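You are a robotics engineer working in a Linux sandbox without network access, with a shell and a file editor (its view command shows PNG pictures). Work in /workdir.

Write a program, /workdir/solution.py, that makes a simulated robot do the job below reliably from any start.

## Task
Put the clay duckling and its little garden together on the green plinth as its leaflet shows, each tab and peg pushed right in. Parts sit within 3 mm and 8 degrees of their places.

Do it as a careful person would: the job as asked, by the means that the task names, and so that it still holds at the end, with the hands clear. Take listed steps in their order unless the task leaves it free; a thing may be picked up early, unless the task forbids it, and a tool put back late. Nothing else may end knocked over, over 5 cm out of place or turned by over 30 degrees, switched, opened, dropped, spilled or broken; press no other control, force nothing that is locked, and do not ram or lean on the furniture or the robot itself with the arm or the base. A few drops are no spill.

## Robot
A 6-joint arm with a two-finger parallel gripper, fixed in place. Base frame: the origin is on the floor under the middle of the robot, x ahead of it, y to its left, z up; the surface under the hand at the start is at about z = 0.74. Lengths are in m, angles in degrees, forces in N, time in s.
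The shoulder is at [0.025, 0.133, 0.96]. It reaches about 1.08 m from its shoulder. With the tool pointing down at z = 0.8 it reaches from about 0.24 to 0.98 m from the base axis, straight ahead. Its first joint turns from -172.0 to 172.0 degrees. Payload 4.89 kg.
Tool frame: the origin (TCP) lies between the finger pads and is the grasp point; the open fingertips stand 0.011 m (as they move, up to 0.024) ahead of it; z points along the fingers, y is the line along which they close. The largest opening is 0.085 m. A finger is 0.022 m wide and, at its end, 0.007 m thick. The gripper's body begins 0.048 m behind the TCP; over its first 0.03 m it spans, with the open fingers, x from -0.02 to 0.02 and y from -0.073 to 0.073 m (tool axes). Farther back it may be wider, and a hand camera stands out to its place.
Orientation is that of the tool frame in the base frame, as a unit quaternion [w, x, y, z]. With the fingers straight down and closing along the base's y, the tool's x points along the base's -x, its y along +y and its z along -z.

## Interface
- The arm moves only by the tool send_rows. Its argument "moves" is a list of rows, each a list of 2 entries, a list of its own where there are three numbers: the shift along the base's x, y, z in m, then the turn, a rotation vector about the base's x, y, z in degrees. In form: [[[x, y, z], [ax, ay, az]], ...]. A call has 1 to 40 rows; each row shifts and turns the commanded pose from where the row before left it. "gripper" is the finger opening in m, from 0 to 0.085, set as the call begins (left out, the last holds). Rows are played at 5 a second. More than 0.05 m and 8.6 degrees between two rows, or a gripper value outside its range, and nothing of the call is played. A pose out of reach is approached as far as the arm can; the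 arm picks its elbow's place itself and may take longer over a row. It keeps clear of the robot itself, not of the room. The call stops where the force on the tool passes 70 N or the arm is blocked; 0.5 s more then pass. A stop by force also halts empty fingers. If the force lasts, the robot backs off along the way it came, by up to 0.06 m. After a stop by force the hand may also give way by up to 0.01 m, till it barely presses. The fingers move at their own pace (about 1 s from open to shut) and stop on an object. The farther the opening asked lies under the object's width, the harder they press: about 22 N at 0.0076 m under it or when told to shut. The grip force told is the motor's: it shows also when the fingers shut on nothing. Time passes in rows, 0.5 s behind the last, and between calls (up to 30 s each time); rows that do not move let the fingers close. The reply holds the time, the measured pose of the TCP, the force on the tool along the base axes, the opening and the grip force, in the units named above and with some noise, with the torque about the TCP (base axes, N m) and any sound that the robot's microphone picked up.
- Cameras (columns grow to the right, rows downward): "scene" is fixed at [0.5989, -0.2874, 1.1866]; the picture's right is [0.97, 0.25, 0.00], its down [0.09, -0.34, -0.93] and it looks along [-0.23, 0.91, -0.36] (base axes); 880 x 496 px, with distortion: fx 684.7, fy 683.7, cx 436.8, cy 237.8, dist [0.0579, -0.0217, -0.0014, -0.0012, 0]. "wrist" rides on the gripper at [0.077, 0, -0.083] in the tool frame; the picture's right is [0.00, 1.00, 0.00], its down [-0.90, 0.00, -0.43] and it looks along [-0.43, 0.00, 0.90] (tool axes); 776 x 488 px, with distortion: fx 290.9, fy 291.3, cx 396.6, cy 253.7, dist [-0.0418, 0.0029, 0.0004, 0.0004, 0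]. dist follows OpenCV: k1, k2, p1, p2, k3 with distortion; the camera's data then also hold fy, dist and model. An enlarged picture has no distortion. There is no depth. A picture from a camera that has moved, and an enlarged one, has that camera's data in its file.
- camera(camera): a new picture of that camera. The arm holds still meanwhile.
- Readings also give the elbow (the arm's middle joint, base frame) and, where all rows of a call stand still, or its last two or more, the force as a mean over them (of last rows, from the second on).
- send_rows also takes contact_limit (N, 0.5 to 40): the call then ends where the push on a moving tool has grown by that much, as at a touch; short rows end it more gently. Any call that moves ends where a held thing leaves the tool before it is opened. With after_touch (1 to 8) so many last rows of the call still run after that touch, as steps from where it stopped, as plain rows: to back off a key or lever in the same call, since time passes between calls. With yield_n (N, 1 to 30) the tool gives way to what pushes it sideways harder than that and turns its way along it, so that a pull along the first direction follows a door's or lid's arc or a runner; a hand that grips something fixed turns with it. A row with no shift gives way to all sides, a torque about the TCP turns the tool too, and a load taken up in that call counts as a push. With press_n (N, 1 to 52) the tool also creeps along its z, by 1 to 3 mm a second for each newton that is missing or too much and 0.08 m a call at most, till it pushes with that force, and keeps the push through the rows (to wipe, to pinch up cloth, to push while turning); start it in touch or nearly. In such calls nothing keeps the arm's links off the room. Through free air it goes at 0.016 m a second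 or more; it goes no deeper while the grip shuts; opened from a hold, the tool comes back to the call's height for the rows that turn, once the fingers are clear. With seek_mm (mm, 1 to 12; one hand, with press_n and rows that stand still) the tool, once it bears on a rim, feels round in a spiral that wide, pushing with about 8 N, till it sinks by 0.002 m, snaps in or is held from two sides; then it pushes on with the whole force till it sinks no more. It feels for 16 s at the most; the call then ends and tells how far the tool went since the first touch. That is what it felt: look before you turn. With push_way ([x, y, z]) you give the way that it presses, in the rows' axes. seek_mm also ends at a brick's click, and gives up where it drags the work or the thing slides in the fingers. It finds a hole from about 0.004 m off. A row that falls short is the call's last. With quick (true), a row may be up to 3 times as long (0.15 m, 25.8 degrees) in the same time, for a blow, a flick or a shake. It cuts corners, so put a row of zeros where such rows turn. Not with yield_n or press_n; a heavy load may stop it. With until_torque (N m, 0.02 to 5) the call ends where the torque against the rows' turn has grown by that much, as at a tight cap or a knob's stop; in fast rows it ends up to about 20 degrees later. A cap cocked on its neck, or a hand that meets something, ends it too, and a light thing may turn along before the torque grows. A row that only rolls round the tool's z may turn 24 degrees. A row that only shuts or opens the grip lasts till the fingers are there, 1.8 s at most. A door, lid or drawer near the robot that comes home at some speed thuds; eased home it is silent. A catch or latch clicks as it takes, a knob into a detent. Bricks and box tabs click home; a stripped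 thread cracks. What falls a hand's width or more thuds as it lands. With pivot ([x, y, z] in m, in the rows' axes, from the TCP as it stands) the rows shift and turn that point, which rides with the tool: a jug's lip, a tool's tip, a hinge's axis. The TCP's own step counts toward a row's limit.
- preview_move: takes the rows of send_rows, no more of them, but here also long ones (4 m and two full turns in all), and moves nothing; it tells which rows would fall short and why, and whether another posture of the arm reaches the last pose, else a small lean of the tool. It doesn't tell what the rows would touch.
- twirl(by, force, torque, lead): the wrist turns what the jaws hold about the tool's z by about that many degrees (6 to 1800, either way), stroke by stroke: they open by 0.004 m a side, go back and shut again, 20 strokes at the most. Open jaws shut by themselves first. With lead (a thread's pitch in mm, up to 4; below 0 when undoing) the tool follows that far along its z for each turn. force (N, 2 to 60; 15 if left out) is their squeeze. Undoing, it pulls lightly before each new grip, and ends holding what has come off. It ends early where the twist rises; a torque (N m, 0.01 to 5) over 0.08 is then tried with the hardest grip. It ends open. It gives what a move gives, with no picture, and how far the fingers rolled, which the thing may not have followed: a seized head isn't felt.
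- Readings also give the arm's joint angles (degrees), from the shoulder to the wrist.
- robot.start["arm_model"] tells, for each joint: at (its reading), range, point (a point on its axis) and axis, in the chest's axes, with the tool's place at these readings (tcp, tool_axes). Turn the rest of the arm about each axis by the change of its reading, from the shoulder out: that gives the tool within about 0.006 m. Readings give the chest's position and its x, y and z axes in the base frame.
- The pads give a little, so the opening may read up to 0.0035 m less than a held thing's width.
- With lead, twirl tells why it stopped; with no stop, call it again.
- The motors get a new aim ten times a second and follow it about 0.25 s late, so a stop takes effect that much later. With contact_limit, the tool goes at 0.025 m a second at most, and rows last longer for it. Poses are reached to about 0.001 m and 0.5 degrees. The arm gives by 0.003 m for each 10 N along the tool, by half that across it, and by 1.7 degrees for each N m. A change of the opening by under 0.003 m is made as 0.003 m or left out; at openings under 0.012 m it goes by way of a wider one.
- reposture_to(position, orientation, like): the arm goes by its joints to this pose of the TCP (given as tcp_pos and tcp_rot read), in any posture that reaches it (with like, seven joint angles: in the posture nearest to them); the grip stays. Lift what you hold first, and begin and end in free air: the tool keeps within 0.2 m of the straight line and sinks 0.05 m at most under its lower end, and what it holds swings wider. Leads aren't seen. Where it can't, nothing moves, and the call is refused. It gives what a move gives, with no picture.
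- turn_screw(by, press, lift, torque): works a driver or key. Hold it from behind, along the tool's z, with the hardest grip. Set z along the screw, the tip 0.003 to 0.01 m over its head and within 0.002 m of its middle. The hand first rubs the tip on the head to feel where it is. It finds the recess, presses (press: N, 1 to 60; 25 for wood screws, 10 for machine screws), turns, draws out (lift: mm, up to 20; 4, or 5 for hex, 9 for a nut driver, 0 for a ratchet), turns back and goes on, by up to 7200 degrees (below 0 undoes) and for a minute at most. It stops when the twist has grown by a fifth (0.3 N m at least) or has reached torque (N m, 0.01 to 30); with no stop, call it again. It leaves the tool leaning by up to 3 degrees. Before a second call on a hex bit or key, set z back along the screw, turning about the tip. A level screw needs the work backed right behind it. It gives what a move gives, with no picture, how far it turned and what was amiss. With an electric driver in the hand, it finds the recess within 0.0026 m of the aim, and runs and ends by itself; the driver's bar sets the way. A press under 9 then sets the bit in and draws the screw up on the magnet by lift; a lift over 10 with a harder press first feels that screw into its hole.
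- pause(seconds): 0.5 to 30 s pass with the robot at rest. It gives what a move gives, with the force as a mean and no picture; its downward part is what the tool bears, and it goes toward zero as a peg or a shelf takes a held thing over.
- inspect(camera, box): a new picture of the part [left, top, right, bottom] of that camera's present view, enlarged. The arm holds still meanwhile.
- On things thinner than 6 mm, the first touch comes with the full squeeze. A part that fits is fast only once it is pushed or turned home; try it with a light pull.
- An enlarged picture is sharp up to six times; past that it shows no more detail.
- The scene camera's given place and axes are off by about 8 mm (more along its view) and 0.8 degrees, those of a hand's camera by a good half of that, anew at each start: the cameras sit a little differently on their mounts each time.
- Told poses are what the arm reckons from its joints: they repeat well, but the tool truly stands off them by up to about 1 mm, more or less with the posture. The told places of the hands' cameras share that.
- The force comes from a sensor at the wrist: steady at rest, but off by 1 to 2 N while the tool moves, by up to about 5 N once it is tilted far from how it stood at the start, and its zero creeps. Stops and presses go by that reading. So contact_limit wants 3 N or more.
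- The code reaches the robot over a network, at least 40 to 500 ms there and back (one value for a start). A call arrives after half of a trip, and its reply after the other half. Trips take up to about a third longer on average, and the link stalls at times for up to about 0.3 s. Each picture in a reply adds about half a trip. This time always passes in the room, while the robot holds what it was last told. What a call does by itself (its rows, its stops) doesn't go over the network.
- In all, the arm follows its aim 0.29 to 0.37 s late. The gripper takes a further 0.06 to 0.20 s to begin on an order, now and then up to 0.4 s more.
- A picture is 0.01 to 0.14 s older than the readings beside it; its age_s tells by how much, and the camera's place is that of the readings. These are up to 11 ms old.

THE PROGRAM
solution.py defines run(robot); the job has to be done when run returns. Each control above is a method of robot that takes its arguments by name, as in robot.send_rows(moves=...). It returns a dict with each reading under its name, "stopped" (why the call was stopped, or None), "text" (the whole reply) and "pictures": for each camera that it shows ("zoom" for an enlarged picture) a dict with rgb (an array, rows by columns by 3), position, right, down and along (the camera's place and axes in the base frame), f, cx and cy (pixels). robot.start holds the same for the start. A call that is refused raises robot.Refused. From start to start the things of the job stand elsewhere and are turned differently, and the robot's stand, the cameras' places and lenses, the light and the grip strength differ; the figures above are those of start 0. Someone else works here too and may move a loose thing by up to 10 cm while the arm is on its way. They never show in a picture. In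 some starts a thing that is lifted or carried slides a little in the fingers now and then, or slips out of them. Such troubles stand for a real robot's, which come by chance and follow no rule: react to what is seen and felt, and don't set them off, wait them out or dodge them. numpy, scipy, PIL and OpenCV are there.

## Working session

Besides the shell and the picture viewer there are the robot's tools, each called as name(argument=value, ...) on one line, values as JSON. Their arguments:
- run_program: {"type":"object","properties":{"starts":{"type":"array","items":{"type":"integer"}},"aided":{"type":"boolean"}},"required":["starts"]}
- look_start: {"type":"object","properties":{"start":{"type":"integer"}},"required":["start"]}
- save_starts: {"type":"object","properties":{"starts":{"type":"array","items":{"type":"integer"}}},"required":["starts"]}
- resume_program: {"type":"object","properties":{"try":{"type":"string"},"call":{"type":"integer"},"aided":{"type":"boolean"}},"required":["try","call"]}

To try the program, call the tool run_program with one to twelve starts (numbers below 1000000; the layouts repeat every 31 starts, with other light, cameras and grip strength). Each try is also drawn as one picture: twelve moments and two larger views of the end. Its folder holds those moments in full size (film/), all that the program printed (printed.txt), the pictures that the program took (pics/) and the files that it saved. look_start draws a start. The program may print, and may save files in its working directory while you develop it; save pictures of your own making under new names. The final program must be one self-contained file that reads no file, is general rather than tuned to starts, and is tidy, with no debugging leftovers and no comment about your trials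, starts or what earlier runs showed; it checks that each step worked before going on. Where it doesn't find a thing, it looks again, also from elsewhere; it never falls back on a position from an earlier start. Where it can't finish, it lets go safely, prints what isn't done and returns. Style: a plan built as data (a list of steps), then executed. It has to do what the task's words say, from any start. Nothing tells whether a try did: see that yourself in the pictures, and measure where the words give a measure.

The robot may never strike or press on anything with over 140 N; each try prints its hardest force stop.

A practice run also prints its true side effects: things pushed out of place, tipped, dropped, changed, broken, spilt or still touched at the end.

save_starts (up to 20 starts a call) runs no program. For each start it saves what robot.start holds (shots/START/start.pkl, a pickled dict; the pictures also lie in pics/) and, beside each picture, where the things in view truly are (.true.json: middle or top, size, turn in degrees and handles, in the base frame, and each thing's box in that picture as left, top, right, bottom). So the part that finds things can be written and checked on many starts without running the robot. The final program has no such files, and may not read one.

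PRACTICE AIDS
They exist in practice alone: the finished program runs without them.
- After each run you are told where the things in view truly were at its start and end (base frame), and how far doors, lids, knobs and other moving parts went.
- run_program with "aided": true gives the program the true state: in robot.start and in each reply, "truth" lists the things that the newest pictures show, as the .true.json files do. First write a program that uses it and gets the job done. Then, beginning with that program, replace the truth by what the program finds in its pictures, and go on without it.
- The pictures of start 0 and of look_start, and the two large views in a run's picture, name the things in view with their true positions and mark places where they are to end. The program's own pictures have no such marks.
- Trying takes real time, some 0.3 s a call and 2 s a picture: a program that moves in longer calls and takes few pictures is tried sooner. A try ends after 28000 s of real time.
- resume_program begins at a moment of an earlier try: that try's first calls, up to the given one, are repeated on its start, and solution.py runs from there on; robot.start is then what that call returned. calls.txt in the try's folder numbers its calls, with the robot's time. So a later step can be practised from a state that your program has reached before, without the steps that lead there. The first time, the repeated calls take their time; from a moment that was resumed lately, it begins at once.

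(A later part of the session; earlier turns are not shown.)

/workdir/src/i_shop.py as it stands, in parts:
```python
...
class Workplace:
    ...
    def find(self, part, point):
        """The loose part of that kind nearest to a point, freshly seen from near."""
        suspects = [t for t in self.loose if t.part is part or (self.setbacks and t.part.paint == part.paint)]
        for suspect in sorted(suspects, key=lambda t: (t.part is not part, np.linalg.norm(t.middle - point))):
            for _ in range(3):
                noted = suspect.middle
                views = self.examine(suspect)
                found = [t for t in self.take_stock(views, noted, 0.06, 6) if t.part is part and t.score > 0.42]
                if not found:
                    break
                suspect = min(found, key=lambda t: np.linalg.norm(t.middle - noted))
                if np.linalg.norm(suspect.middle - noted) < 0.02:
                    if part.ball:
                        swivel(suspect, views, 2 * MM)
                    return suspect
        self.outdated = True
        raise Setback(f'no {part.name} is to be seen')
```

```bash
cd /workdir && cat src/k_build.py
```

```text
# ---------------------------------------------------------------- handling the parts

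def lying(part, attitude, spot):
    """The part's pose in that attitude, with its middle over a spot and its lowest point on the table."""
    T = pose(attitude[:3, :3])
    middle = apply(T, part.shape.middle)
    return shift([spot[0] - middle[0], spot[1] - middle[1], TABLE - apply(T, part.shape.points)[:, 2].min()]) @ T


class Handler(Workplace):
    """Chooses grips, takes parts, sees how they sit in the fingers and lays them down.

    The retreat is the pose to draw back to if something goes wrong in a narrow place.  Spurned are the grips that went
    wrong in this step; detours counts how often in a row its part was laid down to be gripped anew, strokes how often
    it was raked.
    """
    PIVOTS = [np.eye(4)] + [turn(Y, a) for a in (-30, -14, 14, 30)] + [turn(a, b) for a in (X, Z) for b in (-14, 14)]

    def __init__(self, robot):
        super().__init__(robot)
        self.grasp = self.width = self.lay_up = self.retreat = None
        self.spurned, self.detours, self.strokes = [], 0, 0

    def host(self, step):
        return next(t for t in [self.plinth, *self.built] if t.part is step.host)

    def goals(self, step):
        return self.host(step).pose @ step.seat @ step.part.turns

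    # ------------------------------------------------------------ planning

    def clearings(self, thing):
        """The three roomiest spots on the table."""
        grid = np.array([[x, y, 0] for x in np.arange(-0.16, 0.29, 0.04) for y in np.arange(-0.26, 0.01, 0.04)])
        spots = apply(self.mat.pose, grid)
        room = self.obstacles([thing]).room(spots + 0.01 * Z)
        merit, chosen = np.minimum(room, 0.13) - 0.1 * np.linalg.norm(grid - [0.08, -0.16, 0], axis=1), []
        for _ in range(3):
            chosen.append(spots[merit.argmax()])
            merit[np.linalg.norm(spots - chosen[-1], axis=1) < 0.06] -= 0.03
        return chosen

    def onward_costs(self, step, laid, obstacles):
        """For poses of the step's part on the table that differ only in place and heading: the cost of going on."""
        things = [Thing(step.part, T) for T in laid[:24:8]]
        picked = [picks(thing, pinches(thing, step.part.grip), obstacles, self.spurned) for thing in things]
        grasp = best_grasp([*map(np.concatenate, zip(*picked))], self.goals(step), 0, step.depth, obstacles)
        if grasp is None:
            return np.full(len(laid), 40.0)
        T = laid @ grasp.pose
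        gap = obstacles.gap(T, grasp.width, grasp.slack, STANDOFF)
        costs = awkwardness(T) + awkwardness(T @ shift(-STANDOFF * Z)) + tightness(gap)
        return np.minimum(grasp.cost + costs - min(costs.min(), 40), 40)

    def stages(self, thing, up, step=None):
        """Poses for laying down a part that lay with that side up, and what each costs with a view to the step."""
        part, obstacles, spots = thing.part, self.obstacles([thing]), self.clearings(thing)
        due = step is not None and part is step.part
        rests = [min(part.turns[:, :3, :3] @ rest, key=lambda r: angle(r, up)) for rest in part.rests]
        goals, costs = [], []
        for rest in [up] + [rest for rest in rests if due and angle(rest, up) > 8]:
            laid = np.array([lying(part, turn(Z, yaw) @ align(rest, Z), spot) for spot in spots for yaw in range(0, 360, 15)])
            onward = self.onward_costs(step, laid, obstacles) if due else np.zeros(len(laid))
            for short in [0] + [a for a in (15, 30, 45, 60) if a < angle(rest, up) - 30]:
                tipped = turn(np.cross(up, rest), short) if short else np.eye(4)
                poses = np.array([lying(part, T @ tipped, apply(T, part.shape.middle)) for T in laid])
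                for drop in (0, 3, 8):
                    goals.append(shift(drop * MM * Z) @ poses)
                    costs.append(onward + drop / 2 + short / 4 + 1.5 * (rest is not up))
        return np.concatenate(goals), np.concatenate(costs)

    def grasp_for(self, thing, step):
        """The best grip on a thing: for the step's seat, or for laying it where it is handier or out of the way."""
        obstacles, options, toll = self.obstacles([thing]), [], 1 + 4 * self.detours
        stages = cache(lambda: self.stages(thing, thing.pose[2, :3], step))

        def within(cost):
            return any(grasp and grasp.cost < cost for grasp in options)

        def staged(picked):
            goals, costs = stages()
            grasp = best_grasp(picked, goals, costs + toll, 0, obstacles)
            return grasp if grasp and grasp.cost < costs.min() + toll + 28 else None

        picked = picks(thing, pinches(thing, thing.part.grip), obstacles, self.spurned)
        if thing.part is step.part:
            options.append(best_grasp(picked, self.goals(step), 0, step.depth, obstacles))
        if len(picked[0]) and not within(toll + 3):
            options.append(staged(picked))
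        if not within(toll + 9):
            options.append(staged(picks(thing, makeshifts(thing), obstacles, self.spurned)))
        return min(filter(None, options), key=lambda grasp: grasp.cost, default=None)

    def stroke_for(self, thing):
        """The best stroke of the fingertips that draws a thing toward more room: where it begins, and its way."""
        obstacles, options = self.obstacles([thing]), []
        ways = np.vstack([length * heading(np.arange(0, 360, 15)) for length in (0.025, 0.05)])
        tracks = [*thing.middle[:2], TABLE + 0.01] + np.multiply.outer(np.linspace(0, 1, 5), ways)
        low, high = (np.array([obstacles.room(points + height * Z) for points in tracks]) for height in (0, 0.1))
        room = np.minimum(low, high / 2)
        gain = (room[-1] - room[0]) * (low.min(0) > min(low[0, 0] - MM, 0.015))
        for k in np.argsort(-gain)[:6]:
            T, cost = raking_pose(thing, ways[k], obstacles, self.chance)
            if gain[k] > 4 * MM and cost < np.inf:
                options.append((cost - gain[k] / (4 * MM), T, ways[k]))
        return min(options, key=lambda option: option[0])[1:] if options else None

    def choose(self, wanted, step):
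        """What to move, with a grip or else a stroke: the wanted thing, or a neighbour that leaves the fingers no room."""
        for thing in sorted(self.loose, key=lambda t: np.linalg.norm(t.middle - wanted.middle)):
            if np.linalg.norm(thing.middle - wanted.middle) < 0.08:
                grasp = self.grasp_for(thing, step)
                cornered = self.obstacles([thing]).room(thing.middle[None] + 0.1 * Z)[0] < 0.03
                poor = not grasp or (cornered and grasp.cost > 10 + 4 * self.strokes)
                stroke = self.stroke_for(thing) if poor else None
                if grasp or stroke:
                    return thing, grasp, stroke
        raise Setback(f'the {wanted.part.name} cannot be gripped')

    def as_held(self, goals, surcharges, depth):
        """The best of the goals for the part as it sits in the hand."""
        held = np.array([inv(self.hold)]), np.array([self.width]), np.zeros(1), np.zeros(1)
        return best_grasp(held, goals, surcharges, depth, self.obstacles(), allowance=1.5 * MM)

    # ------------------------------------------------------------ taking and laying down

    def ground_under(self, thing):
        """The height of the flat top that the thing lies on."""
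        tops = [t.pose[2, 3] + t.part.shape.corners[0][:, 2].max() for t in [self.plinth, *self.blocks]
                if t.part.shape.depth(apply(inv(t.pose), (thing.middle * [1, 1, 0] + (TABLE + 0.01) * Z)[None]))[0] < 0]
        return max(tops, default=TABLE)

    def rake(self, thing, T, way):
        """Sets the shut fingertips down behind a part, or on its back, and draws it along the table."""
        above = shift((apply(thing.pose, thing.part.shape.points)[:, 2].max() - TABLE + 5 * MM) * Z) @ T
        self.go(above @ shift(-0.015 * Z), 0)
        self.retreat, self.arm.tare, thing.near = self.arm.aim, self.arm.force, False
        self.arm.line(above, 0.004, contact_limit=3)
        self.arm.feel(-Z, (self.arm.pose - T)[2, 3] + 2 * MM, 2)
        self.arm.move_by(way, 0.003, touching=True, contact_limit=8)
        self.arm.move_by((self.retreat - self.arm.aim)[2, 3] * Z, 0.008)
        self.retreat, self.strokes = None, self.strokes + 1

    def holding(self):
        """Whether the fingers stand on something about as wide as was planned."""
        return max(self.grasp.width - 6 * MM, 2.5 * MM) < self.arm.opening < self.grasp.width + 3 * MM

    def take(self, thing, grasp):
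        """Grips the part where a last look shows it; the fingertips feel for the ground if they come near to it."""
        T, noted, name = thing.pose @ grasp.pose, thing.middle, thing.part.name
        self.grasp, self.lay_up, clearness = grasp, thing.pose[2, :3], thing.score
        self.go(T @ shift(-STANDOFF * Z), grasp.width + grasp.slack)
        fit([thing], [(1, 2, 3)], [self.picture('wrist', noted, 0.045)], (3, 2, 1.5, 1, 0.7))
        if thing.score < 0.4 * clearness or np.linalg.norm(thing.middle - noted) > 3 * MM:
            raise Setback(f'the {name} is not where it was')
        T = shift((thing.middle - noted) * [1, 1, 0]) @ T
        self.retreat, self.arm.tare = self.arm.aim, self.arm.force
        self.arm.line(T @ shift(-1.5 * MM * Z), 0.004, contact_limit=4)
        if np.linalg.norm((self.arm.pose - T)[:3, 3]) > 4 * MM:
            raise Setback(f'the fingers met something beside the {name}')
        self.arm.line(T, touching=True)
        spare = hand_bottom(T[None], np.array([grasp.width]), grasp.slack)[0] - self.ground_under(thing)
        if spare < 2 * MM:
            self.arm.feel(-Z, max(spare, 0) + 2.5 * MM, 1.2)
            borne = (self.arm.force - self.arm.tare)[2]
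            self.arm.move_by((max(spare, 0) + 0.3 * MM * borne) * Z, touching=True)
        self.arm.grip(grasp.width - SQUEEZE)
        if not self.holding():
            self.arm.grip(grasp.width + grasp.slack)
            raise Setback(f'the fingers missed the {name}')
        self.loose.remove(thing)
        self.held, self.hold = thing, inv(self.arm.pose) @ thing.pose
        self.width = np.clip(grasp.width, self.arm.opening, self.arm.opening + 2 * MM)

    def lift(self):
        """Lifts the held part clear and sees how it sits in the hand."""
        lifts = np.array([shift(0.03 * Z) @ self.arm.aim, self.arm.aim @ shift(-STANDOFF * Z)])
        gaps = self.obstacles().gap(lifts, self.width, held=self.held_beads())
        self.arm.line(lifts[np.minimum(gaps, 6 * MM).argmax()], 0.006)
        self.retreat = None
        if not self.see_hold():
            raise Setback(f'the {self.held.part.name} has turned in the fingers')

    def see_hold(self, views=None):
        """Finds the held part in the views, even if it has turned or slid a little; tells whether that worked."""
        views = views or [self.picture('wrist', self.carried().middle, 0.045)]
        held, trials = self.held, []
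        for pivot in self.PIVOTS:
            held.pose = self.arm.pose @ pivot @ self.hold
            fit([held], [(2, 10, 10)], views, (4, 3, 2, 1.5, 1, 0.7))
            trials.append((held.evidence + (0 if trials else 3 * MM), held.score, held.pose))
        _, held.score, held.pose = max(trials, key=lambda trial: trial[0])
        seen = held.score > 0.24 and self.holding()
        if seen:
            self.note_hold()
        return seen

    def note_hold(self):
        """Takes over the pose in which the held part was seen; a turn that doesn't show stays as it was."""
        hold = inv(self.arm.pose) @ self.held.pose
        if self.held.part.blind:
            hold[:3, :3] = (align(self.hold[:3, 2], hold[:3, 2]) @ self.hold)[:3, :3]
        self.hold = hold
        self.carried()

    def read_socket(self):
        """Shows the held part's underside to the fixed camera and notes how the socket in it is turned."""
        camera = View(self.robot.start['pictures']['scene'], self.mounts['scene'])
        spots = apply(self.mat.pose, np.array([*itertools.product((-0.1, 0, 0.1, 0.2), (-0.25, -0.15), (0.09, 0.14, 0.2))]))
        spots = spots[camera.shows(camera.project(spots), 40)]
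        k, tilt, aside, spin = map(np.ravel, np.meshgrid(range(len(spots)), np.radians([55, 65, 75, 85]),
                                                         range(-30, 31, 15), np.radians(range(0, 360, 20))))
        sight = unit(camera.eye - spots[k])
        under = heading(bearing(sight.T) + aside) * np.sin(tilt)[:, None] - np.outer(np.cos(tilt), Z)
        T = frames(np.outer(np.cos(spin), Z) + np.sin(spin)[:, None] * np.cross(Z, under), -under, spots[k]) @ inv(self.hold)
        cost = 6 * (1 - (under * sight).sum(1)) + 3 * spots[k, 2] + np.linalg.norm(camera.eye - spots[k], axis=1)
        cost += awkwardness(T) + np.nan_to_num(abs(joints_for(T) - joints_for(self.arm.aim)).max(1)) / 200
        cost += self.chance.random(len(T)) * min(self.setbacks, 5) * 0.4
        cost[self.obstacles().gap(T, self.width, held=self.held_beads()) < 15 * MM] = np.inf
        if not np.isfinite(cost).any():
            raise Setback(f'there is no place to show the {self.held.part.name}')
        self.go(T[cost.argmin()])
        view = self.picture('scene', self.carried().middle, 0.04)
        fit([self.held], [(5, 2, 2)], [view], (7, 5, 3, 2, 1))
        yaw = socket_turn(self.held, view)
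        if yaw is None:
            raise Setback(f'the socket of the {self.held.part.name} is not to be seen')
        socket = inv(self.arm.pose @ self.hold) @ self.held.pose @ turn(Z, yaw)
        self.hold = self.hold @ turn(Z, bearing(socket[:3, 0]))

    def let_go(self):
        """Opens the fingers a little and draws them back; gives the part, which is loose again."""
        thing, self.held, self.retreat = self.carried(), None, None
        self.loose.append(thing)
        self.arm.grip(self.width + LETTING_GO)
        self.arm.line(self.arm.aim @ shift(-STANDOFF * Z), 0.008)
        return thing

    def lay_down(self, step=None):
        """Lays the held part on a free spot: as it suits the step best, or else just as it was taken."""
        grasp = step and self.as_held(*self.stages(self.held, self.lay_up, step), 0)
        stride = 0.004 if grasp else 0.002
        if not grasp:
            self.hold = inv(self.grasp.pose)
            grasp = self.as_held(*self.stages(self.held, self.lay_up), 0)
        if not grasp:
            raise Setback(f'there is no place to lay the {self.held.part.name}')
        T = grasp.goal @ grasp.pose
        self.go(shift(0.025 * Z) @ T)
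        self.retreat, self.arm.tare = self.arm.aim, self.arm.force
        self.arm.line(shift(3 * MM * Z) @ T, stride, contact_limit=3)
        self.arm.feel(-Z, (self.arm.pose - T)[2, 3] + 2.5 * MM, 1.0)
        self.let_go().near = False

    def regain(self, step=None):
        """Draws back from a narrow place and empties the hand; looks over the table if a part or the plinth is lost."""
        retreat, self.retreat = self.retreat, None
        if retreat is not None or self.held is not None:
            self.arm.line(self.arm.aim if retreat is None else retreat, 0.005)
        if self.held is not None and self.arm.opening < max(self.grasp.width - SQUEEZE, 0) + MM:
            self.held, self.outdated = None, True
        if self.outdated:
            self.survey()
        if self.held is not None:
            self.lay_down(step if self.see_hold() else None)


# ---------------------------------------------------------------- building

class Builder(Handler):
    """Carries out steps: finds the part, takes it, grips it anew if need be, sets it in and checks its seat."""
    ATTEMPTS = 24
    FUMBLES = [np.eye(4), *[shift(way * MM) for way in (1.6 * Y, -1.6 * Y, 2 * X, -2 * X)], turn(Z, 7), turn(Z, -7)]
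    ASKEW = 14

    def seat_error(self, step, thing):
        """How far the part stands out of its seat, how far beside it (m), and by what angle it is turned."""
        seat = self.goals(step)[0]
        x, y, z = apply(inv(seat), thing.middle) - apply(min(step.part.turns, key=lambda S: turn_between(
            seat @ S, thing.pose)), step.part.shape.middle)
        return z, np.hypot(x, y), step.part.turn_between(thing.pose, seat)

    def seated(self, step, thing):
        out, beside, turned = self.seat_error(step, thing)
        return thing.score > 0.35 and abs(out) < 2.3 * MM and beside < 3 * MM and turned < self.ASKEW

    def sight(self, point):
        """Views of a point on the model from both cameras, with the plinth's pose brought up to date."""
        lower = 0.65 * point + 0.35 * apply(self.plinth.pose, 22 * MM * Z)
        views = [self.picture('wrist', point, 0.06), self.picture('scene', lower, 0.09)]
        if not self.follow(self.plinth, views):
            self.outdated = True
            raise Setback('the plinth is not where it was')
        return views

    def compare(self, step, thing, views):
        """Fits a part and its host together."""
        host = self.host(step)
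        fit([thing, host], [(1.5, 6, 6), (0.5, 0.05, 0.3) if host is self.plinth else (1, 0.5, 3)], views,
            (2, 1.5, 1, 0.7, 0.6))
        if thing.part.ball:
            swivel(thing, views, 5 * MM)

    def sits(self, step, thing, views):
        """Whether the views, or else two more from near, show the part in its seat."""
        noted = inv(self.plinth.pose) @ thing.pose
        self.compare(step, thing, views)
        if not self.seated(step, thing):
            views = self.examine(thing)
            thing.pose = self.plinth.pose @ noted
            self.compare(step, thing, views)
        return self.seated(step, thing)

    def before_hole(self, step, distance, fumble=np.eye(4)):
        """The tool's pose that holds the part so far before its hole."""
        attitude = self.carried().pose
        goal = min(self.goals(step), key=lambda goal: turn_between(goal, attitude))
        if step.part.round:
            goal = pose((align(attitude[:3, 2], goal[:3, 2]) @ attitude)[:3, :3], goal[:3, 3])
        return goal @ fumble @ shift((step.depth + distance) * Z) @ inv(self.hold)

    def seating(self, step):
        """How the part, as it sits in the hand, gets to its seat, or so near that it slides home."""
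        grasp = self.as_held(self.goals(step) @ shift(2 * MM * Z), 0, step.depth - 2 * MM)
        if not grasp:
            raise Setback(f'the {step.part.name} cannot be set in as it is held')
        return grasp

    def line_up(self, step):
        """Brings the held part before its hole, looking at both from above and twice from near."""
        grasp = self.seating(step)
        approach = inv(self.plinth.pose) @ grasp.goal @ shift((step.depth + APPROACH) * Z) @ grasp.pose
        above = np.array([shift(height * Z) @ self.plinth.pose @ approach for height in (0.06, 0.03, 0)])
        self.go(above[np.minimum(self.obstacles().gap(above, self.width, held=self.held_beads()), 8 * MM).argmax()])
        self.sight(apply(grasp.goal, step.depth * Z))
        self.go(self.plinth.pose @ approach)
        self.retreat = self.arm.aim
        for distance in (5 * MM, 2 * MM):
            views = self.sight(self.carried().pose[:3, 3])
            if not self.see_hold(views):
                raise Setback(f'the {step.part.name} has turned in the fingers')
            self.compare(step, self.held, views)
            self.note_hold()
            self.seating(step)
            self.arm.line(self.before_hole(step, distance), 0.004, contact_limit=4)

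    def way_in(self, step):
        """The direction of the step's hole, and how hard to push along it without shoving the plinth (N)."""
        inward = -self.goals(step)[0][:3, 2]
        return inward, 7 if inward[2] < -0.9 else 3.2

    def enter(self, step):
        """Feels the held part into the mouth of its hole; if it meets the rim, it is tried a little to each side."""
        (inward, push), way = self.way_in(step), min(step.depth + 2 * MM, 9.5 * MM)
        self.arm.tare = self.arm.force
        for fumble in self.FUMBLES:
            if fumble is not self.FUMBLES[0]:
                self.arm.line(self.before_hole(step, 2 * MM, fumble))
            gone = self.arm.feel(inward, way, push)
            if gone > way - 2.2 * MM:
                return
            self.arm.move_by(-(gone + 2 * MM) * inward)
        raise Setback(f'the {step.part.name} does not go in')

    def press_home(self, step):
        def way_left():
            return self.seat_error(step, self.carried())[0]

        inward, push = self.way_in(step)
        if way_left() > 15 * MM:
            self.arm.move_by((way_left() - 4 * MM) * inward, 0.005, touching=True, contact_limit=push)
        self.arm.feel(inward, way_left() + 4 * MM, push)
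        if way_left() > min(6 * MM, step.depth / 2):
            raise Setback(f'the {step.part.name} does not go right in')

    def attempt(self, step):
        """Makes one move toward the step's end; gives the part once it sits."""
        wanted = self.find(step.part, self.goals(step)[0][:3, 3])
        if self.seated(step, wanted):
            return wanted
        thing, grasp, stroke = self.choose(wanted, step)
        if stroke:
            return self.rake(thing, *stroke)
        out, beside, turned = self.seat_error(step, thing)
        in_hole = thing is wanted and out < step.depth - 2 * MM and beside < 5 * MM
        self.take(thing, grasp)
        outward, way = -self.way_in(step)[0], step.depth - out + 6 * MM
        if in_hole:
            self.retreat = shift(way * outward) @ self.arm.aim
        if not in_hole or turned > self.ASKEW:
            if in_hole:
                self.arm.feel(outward, way, 12)
            self.lift()
            if np.linalg.norm((grasp.goal - self.goals(step)[0])[:3, 3]) > 0.02:
                self.detours += thing is wanted
                return self.lay_down(step)
            if thing.part.blind:
                self.read_socket()
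            self.line_up(step)
            self.enter(step)
        self.press_home(step)
        self.let_go()
        if not self.sits(step, thing, self.sight(thing.middle)):
            raise Setback(f'the {step.part.name} does not sit right')
        return thing

    def carry_out(self, step):
        """Tries a step till its part sits; tells whether it does."""
        self.setbacks, self.detours, self.strokes, self.spurned = 0, 0, 0, []
        for _ in range(self.ATTEMPTS):
            try:
                self.regain(step)
                self.grasp = None
                thing = self.attempt(step)
            except (Setback, self.robot.Refused) as setback:
                print(f'{step.name}: {setback}')
                self.setbacks, self.detours = self.setbacks + 1, 0
                self.spurned += [self.grasp.pose] if self.grasp else []
                continue
            if thing is not None:
                self.loose.remove(thing)
                self.done[step.name] = thing
                return True
        return False

    def review(self):
        """Looks the model over from all sides; a part that has come loose counts as not set in."""
        views = []
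        for _ in range(4):
            views.append(self.view_from_near(self.plinth.middle, 0.27, 0.1, 36, views, self.plinth))
        self.follow(self.plinth, views)
        for step in reversed(PLAN):
            threaded = step.depth > 20 * MM
            if not threaded and not self.sits(step, self.done[step.name], views):
                print(f'{step.name}: it has come loose')
                self.loose.append(self.done.pop(step.name))

    def withdraw(self):
        """Lays down what the hand holds and takes it up and away from the model."""
        self.outdated = False
        self.regain()
        if self.mat is not None:
            self.view_from_near(apply(self.mat.pose, self.HUB), 0.36, tilt=0)

    def persist(self, action):
        """Does what isn't a step, with a few tries."""
        for _ in range(3):
            try:
                return action()
            except (Setback, self.robot.Refused) as setback:
                print(setback)
                self.setbacks += 1

    def open_steps(self):
        return [step for step in PLAN if step.name not in self.done]

    def build(self):
        """Carries out the open steps in their order; tells whether all worked."""
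        return all(self.carry_out(step) for step in self.open_steps())


def run(robot):
    builder = Builder(robot)
    if builder.build():
        builder.persist(builder.review)
        builder.build()
    builder.persist(builder.withdraw)
    missing = [step.name for step in builder.open_steps()]
    print(f"Not done: {', '.join(missing)}." if missing else 'The duckling and its garden are built.')
```

```bash
cd /workdir && sed -i 's/self.take_stock(views, noted, 0.06, 6)/self.take_stock(views, noted, 0.06, 20)/' src/i_shop.py && cat src/a_head.py src/b0_paint.py src/b_shape.py
```

```text
"""Builds the clay duckling and its garden on the green plinth, in the order of the leaflet.

Every part is known by its shape.  Shapes are fitted to the edges in the pictures, on the table
and again in the hand; grips and arm paths are chosen against a model of all that stands around;
each part is then felt into its hole, pushed home and checked by sight.

Poses are 4 x 4 matrices in the base frame (m).  The kit's measures are written in mm.
"""
import copy
import itertools
from collections import namedtuple
from functools import cache, cached_property

import cv2
import numpy as np
from scipy.spatial import ConvexHull
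from scipy.spatial.distance import cdist
from scipy.spatial.transform import Rotation

MM = 1e-3
X, Y, Z = np.eye(3)


# ---------------------------------------------------------------- geometry

def unit(v):
    v = np.asarray(v, float)
    return v / np.maximum(np.linalg.norm(v, axis=-1, keepdims=True), 1e-12)


def pose(rotation=None, at=(0, 0, 0)):
    T = np.eye(4)
    if rotation is not None:
        T[:3, :3] = rotation
    T[:3, 3] = at
    return T


def shift(v):
    return pose(None, v)


def turn(axis, degrees, about=(0, 0, 0)):
    R = Rotation.from_rotvec(unit(axis) * np.radians(degrees)).as_matrix()
    return pose(R, np.asarray(about) - R @ about)


def inv(T):
    return np.linalg.inv(T)


def frames(y, z, at):
    """A stack of poses with these z axes and origins, and y axes as near to the given ones as can be."""
    x = unit(np.cross(y, z))
    T = np.tile(np.eye(4), (*x.shape[:-1], 1, 1))
    T[..., :3, 0], T[..., :3, 1], T[..., :3, 2], T[..., :3, 3] = x, np.cross(unit(z), x), unit(z), at
    return T


def apply(T, points):
    """The points as moved by a pose, or by each of a stack of poses."""
    return points @ T[..., :3, :3].swapaxes(-1, -2) + (T[:3, 3] if T.ndim == 2 else T[:, None, :3, 3])


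def rotvec(R):
    return Rotation.from_matrix(R[:3, :3]).as_rotvec()


def nudge(x):
    """The pose for six small numbers: a shift and a rotation vector."""
    return pose(Rotation.from_rotvec(x[3:]).as_matrix(), x[:3])


def angle(a, b):
    return np.degrees(np.arccos(np.clip(unit(a) @ unit(b), -1, 1)))


def turn_between(A, B):
    return np.degrees(np.linalg.norm(rotvec(A[:3, :3].T @ B[:3, :3])))


def heading(degrees):
    a = np.radians(degrees)
    return np.stack([np.cos(a), np.sin(a), 0 * a], -1)


def bearing(v):
    return np.degrees(np.arctan2(v[1], v[0]))


def align(a, b):
    """The least rotation that takes direction a to direction b."""
    axis = np.cross(unit(a), unit(b))
    if np.linalg.norm(axis) < 1e-9:
        axis = np.cross(a, X if abs(unit(a)[0]) < 0.9 else Y)
    return turn(axis, angle(a, b))


def ball_points(n):
    k = np.arange(n) + 0.5
    z, a = 1 - 2 * k / n, np.pi * (1 + 5 ** 0.5) * k
    return np.c_[np.sqrt(1 - z * z) * np.cos(a), np.sqrt(1 - z * z) * np.sin(a), z]


# ---------------------------------------------------------------- colours

# (red - green, blue - green) as shares of the sum of the three, and how far they stray
PAINTS = {
    'white': ((0.041, -0.043), 0.028), 'wood': ((0.106, -0.117), 0.040), 'green': ((-0.080, -0.210), 0.045),
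    'orange': ((0.345, -0.222), 0.065), 'red': ((0.500, -0.022), 0.085), 'yellow': ((0.156, -0.370), 0.070),
    'blue': ((-0.126, 0.142), 0.055), 'pink': ((0.228, 0.030), 0.055), 'mint': ((-0.078, -0.047), 0.035),
    'purple': ((0.148, 0.190), 0.075), 'leaf': ((-0.210, -0.295), 0.090), 'belly': ((0.090, -0.240), 0.050),
    'cream': ((0.062, -0.080), 0.035), 'mat': ((-0.205, -0.015), 0.055), 'block': ((0.148, -0.125), 0.040),
    'dark': ((0, 0), 10.0),
}
PAINT_NAMES = list(PAINTS)
PAINT_HUE = np.array([hue for hue, _ in PAINTS.values()])
PAINT_SPREAD = np.array([spread for _, spread in PAINTS.values()])
OUTLINE, CREASE, MARK = 0, 1, 2


def hue_of(rgb):
    total = rgb.sum(-1, keepdims=True) + 6
    return (rgb[..., [0, 2]] - rgb[..., 1:2]) / total


def likeness(hue, paint):
    """How much the hues look like the paints (given by number), from 0 to 1."""
    off = ((hue - PAINT_HUE[paint]) ** 2).sum(-1) / PAINT_SPREAD[paint] ** 2
    return 1 / (1 + off * off / 4)


def painted(hue, paint):
    """Where the hues look like that paint, and more so than like any ground that they may lie on."""
    off = {p: np.linalg.norm(hue - np.float32(PAINTS[p][0]), axis=-1) for p in {paint, 'wood', 'block', 'mat', 'green'}}
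    return (off[paint] < 1.5 * PAINTS[paint][1]) & (off[paint] <= np.min(list(off.values()), axis=0))


# ---------------------------------------------------------------- shapes

def lathe(profile, n=24):
    """Corners of a turned piece from its (radius, height) pairs."""
    a = np.arange(n) * 2 * np.pi / n
    return np.vstack([np.c_[r * np.cos(a), r * np.sin(a), np.full(n, z)] for r, z in profile])


def blob(centre, radii, n=160):
    return ball_points(n) * radii + centre


def prism(*levels):
    """Corners of a piece with a rectangular section from its (width, thickness, height) levels."""
    return np.array([[sx * w / 2, sy * t / 2, z] for w, t, z in levels
                     for sx, sy in ((1, 1), (-1, 1), (-1, -1), (1, -1))], float)


def circle(x, y, z, radius, n=16):
    return lathe([(radius, z)], n) + [x, y, 0]


def slot(width, thickness, n=4):
    corners = prism((width, thickness, 0))
    return np.vstack([np.linspace(a, b, n, endpoint=False) for a, b in zip(corners, np.roll(corners, -1, 0))])


def on_ball(outline, frame, centre, radius):
    """An outline, carried along the frame's z onto a ball: its points and their normals."""
    p, d = apply(frame, outline) - centre, frame[:3, 2]
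    along = p @ d
    p = p + np.outer(np.sqrt(radius ** 2 - (p * p).sum(1) + along ** 2) - along, d)
    return p + centre, unit(p)


class Shape:
    """Convex pieces (paint, corners) and marks on them (paint, outline, normals), given in mm."""

    def __init__(self, pieces, marks=()):
        self.corners, self.planes, self.balls, self.paints, self.skin, rows = [], [], [], [], [], []
        count = 0
        for paint, corners in pieces:
            corners = np.asarray(corners, float) * MM
            hull = ConvexHull(corners)
            normals = hull.equations[:, :3]
            faceted = len(corners) <= 12
            for k in range(3):
                a, b = hull.simplices[:, (k + 1) % 3], hull.simplices[:, (k + 2) % 3]
                other = hull.neighbors[:, k]
                keep = (other > np.arange(len(other))) & ((normals * normals[other]).sum(1) < 0.99999)
                n1, n2 = normals[keep], normals[other[keep]]
                rows.append(np.c_[a[keep] + count, b[keep] + count, n1, n2, unit(n1 + n2),
                                  np.tile([PAINT_NAMES.index(paint), CREASE if faceted else OUTLINE], (keep.sum(), 1))])
            middle = (corners.min(0) + corners.max(0)) / 2
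            self.corners.append(corners)
            self.planes.append(np.unique(hull.equations.round(7), axis=0))
            self.balls.append(np.r_[middle, np.linalg.norm(corners - middle, axis=1).max()])
            self.paints.append(paint)
            self.skin.append((corners[hull.simplices], normals))
            count += len(corners)
        self.points = np.vstack(self.corners)
        self.marks = [(paint, np.asarray(line) * MM, np.broadcast_to(normals, np.shape(line)))
                      for paint, line, normals in marks]
        for paint, line, normals in self.marks:
            a = np.arange(len(line))
            b = np.roll(a, -1)
            out = np.cross(line[b] - line[a], normals)
            out *= np.sign((out * (line - line.mean(0))).sum())
            rows.append(np.c_[a + count, b + count, normals, normals, unit(out),
                              np.tile([PAINT_NAMES.index(paint), MARK], (len(a), 1))])
            count += len(line)
        self.vertices = np.vstack([self.points] + [line for _, line, _ in self.marks])
        edges = np.vstack(rows)
        self.ends, self.paint, self.kind = edges[:, :2].astype(int), edges[:, 11].astype(int), edges[:, 12]
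        self.left, self.right, self.out = edges[:, 2:5], edges[:, 5:8], edges[:, 8:11]
        self.low, self.high = self.points.min(0), self.points.max(0)
        self.middle = (self.low + self.high) / 2
        self.radius = np.linalg.norm(self.points - self.middle, axis=1).max()

    def depth(self, points):
        """About how far the points lie outside the shape (negative inside)."""
        batches = np.array_split(points, len(points) // 1000 + 1)
        return np.min([np.concatenate([(batch @ p[:, :3].T + p[:, 3]).max(1) for batch in batches])
                       for p in self.planes], axis=0)

    def speckle(self, count):
        """Points spread over the surface, with their normals, paints and shares of the area."""
        triangles, normals = (np.concatenate([s[k] for s in self.skin]) for k in range(2))
        paints = np.concatenate([np.full(len(s[1]), PAINT_NAMES.index(p)) for s, p in zip(self.skin, self.paints)])
        areas = np.linalg.norm(np.cross(*(triangles[:, k] - triangles[:, 0] for k in (1, 2))), axis=1) / 2
        rng = np.random.default_rng(0)
        k = rng.choice(len(areas), 12 * count, p=areas / areas.sum())
        points = (triangles[k] * rng.dirichlet([1, 1, 1], len(k))[:, :, None]).sum(1)
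        outside = self.depth(points) > -0.05 * MM
        points, k = points[outside], k[outside]
        chosen, gap = [0], np.full(len(points), np.inf)
        while len(chosen) < count:
            gap = np.minimum(gap, np.linalg.norm(points - points[chosen[-1]], axis=1))
            chosen.append(gap.argmax())
        k = k[chosen]
        return points[chosen], normals[k], paints[k], np.full(count, areas.sum() * outside.mean() / count)

    def beads(self, skin):
        """Balls (centre, radius) that together enclose the points on its surface, and little more."""
        inside = np.stack(np.meshgrid(*[np.linspace(a, b, 21) for a, b in zip(self.low, self.high)]), -1).reshape(-1, 3)
        inside = np.vstack([inside] + [np.linspace(c[0], c.mean(0), 2) for c in self.corners] + [skin])
        reach = 0.9 * MM - 1.03 * self.depth(inside)
        apart = cdist(inside[reach > 0], skin)
        covers, left, beads = apart < reach[reach > 0, None], np.ones(len(skin), bool), []
        while left.mean() > 0.005:
            k = (covers & left).sum(1).argmax()
            beads.append([*inside[reach > 0][k], apart[k, covers[k]].max()])
            left &= ~covers[k]
        return np.array(beads)

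    def hides(self, eye, points):
        """Which of the points lie in or behind the shape, seen from the eye (all in its frame)."""
        rays = points - eye
        length = np.linalg.norm(rays, axis=1)
        rays = rays / length[:, None]
        hidden = np.zeros(len(points), bool)
        for planes, ball in zip(self.planes, self.balls):
            along = rays @ (ball[:3] - eye)
            miss = ((ball[:3] - eye) ** 2).sum() - along ** 2
            near = np.flatnonzero((miss < ball[3] ** 2) & (along - ball[3] < length) & ~hidden)
            if len(near):
                slope = rays[near] @ planes[:, :3].T
                t = -(planes[:, :3] @ eye + planes[:, 3] + 0.03 * MM) / np.where(abs(slope) < 1e-9, 1e-9, slope)
                enter = np.where(slope < -1e-9, t, 0).max(1)
                leave = np.where(slope < -1e-9, np.inf, t).min(1)
                hidden[near] = (enter < leave) & (enter < length[near] - 0.6 * MM)
        return hidden
```

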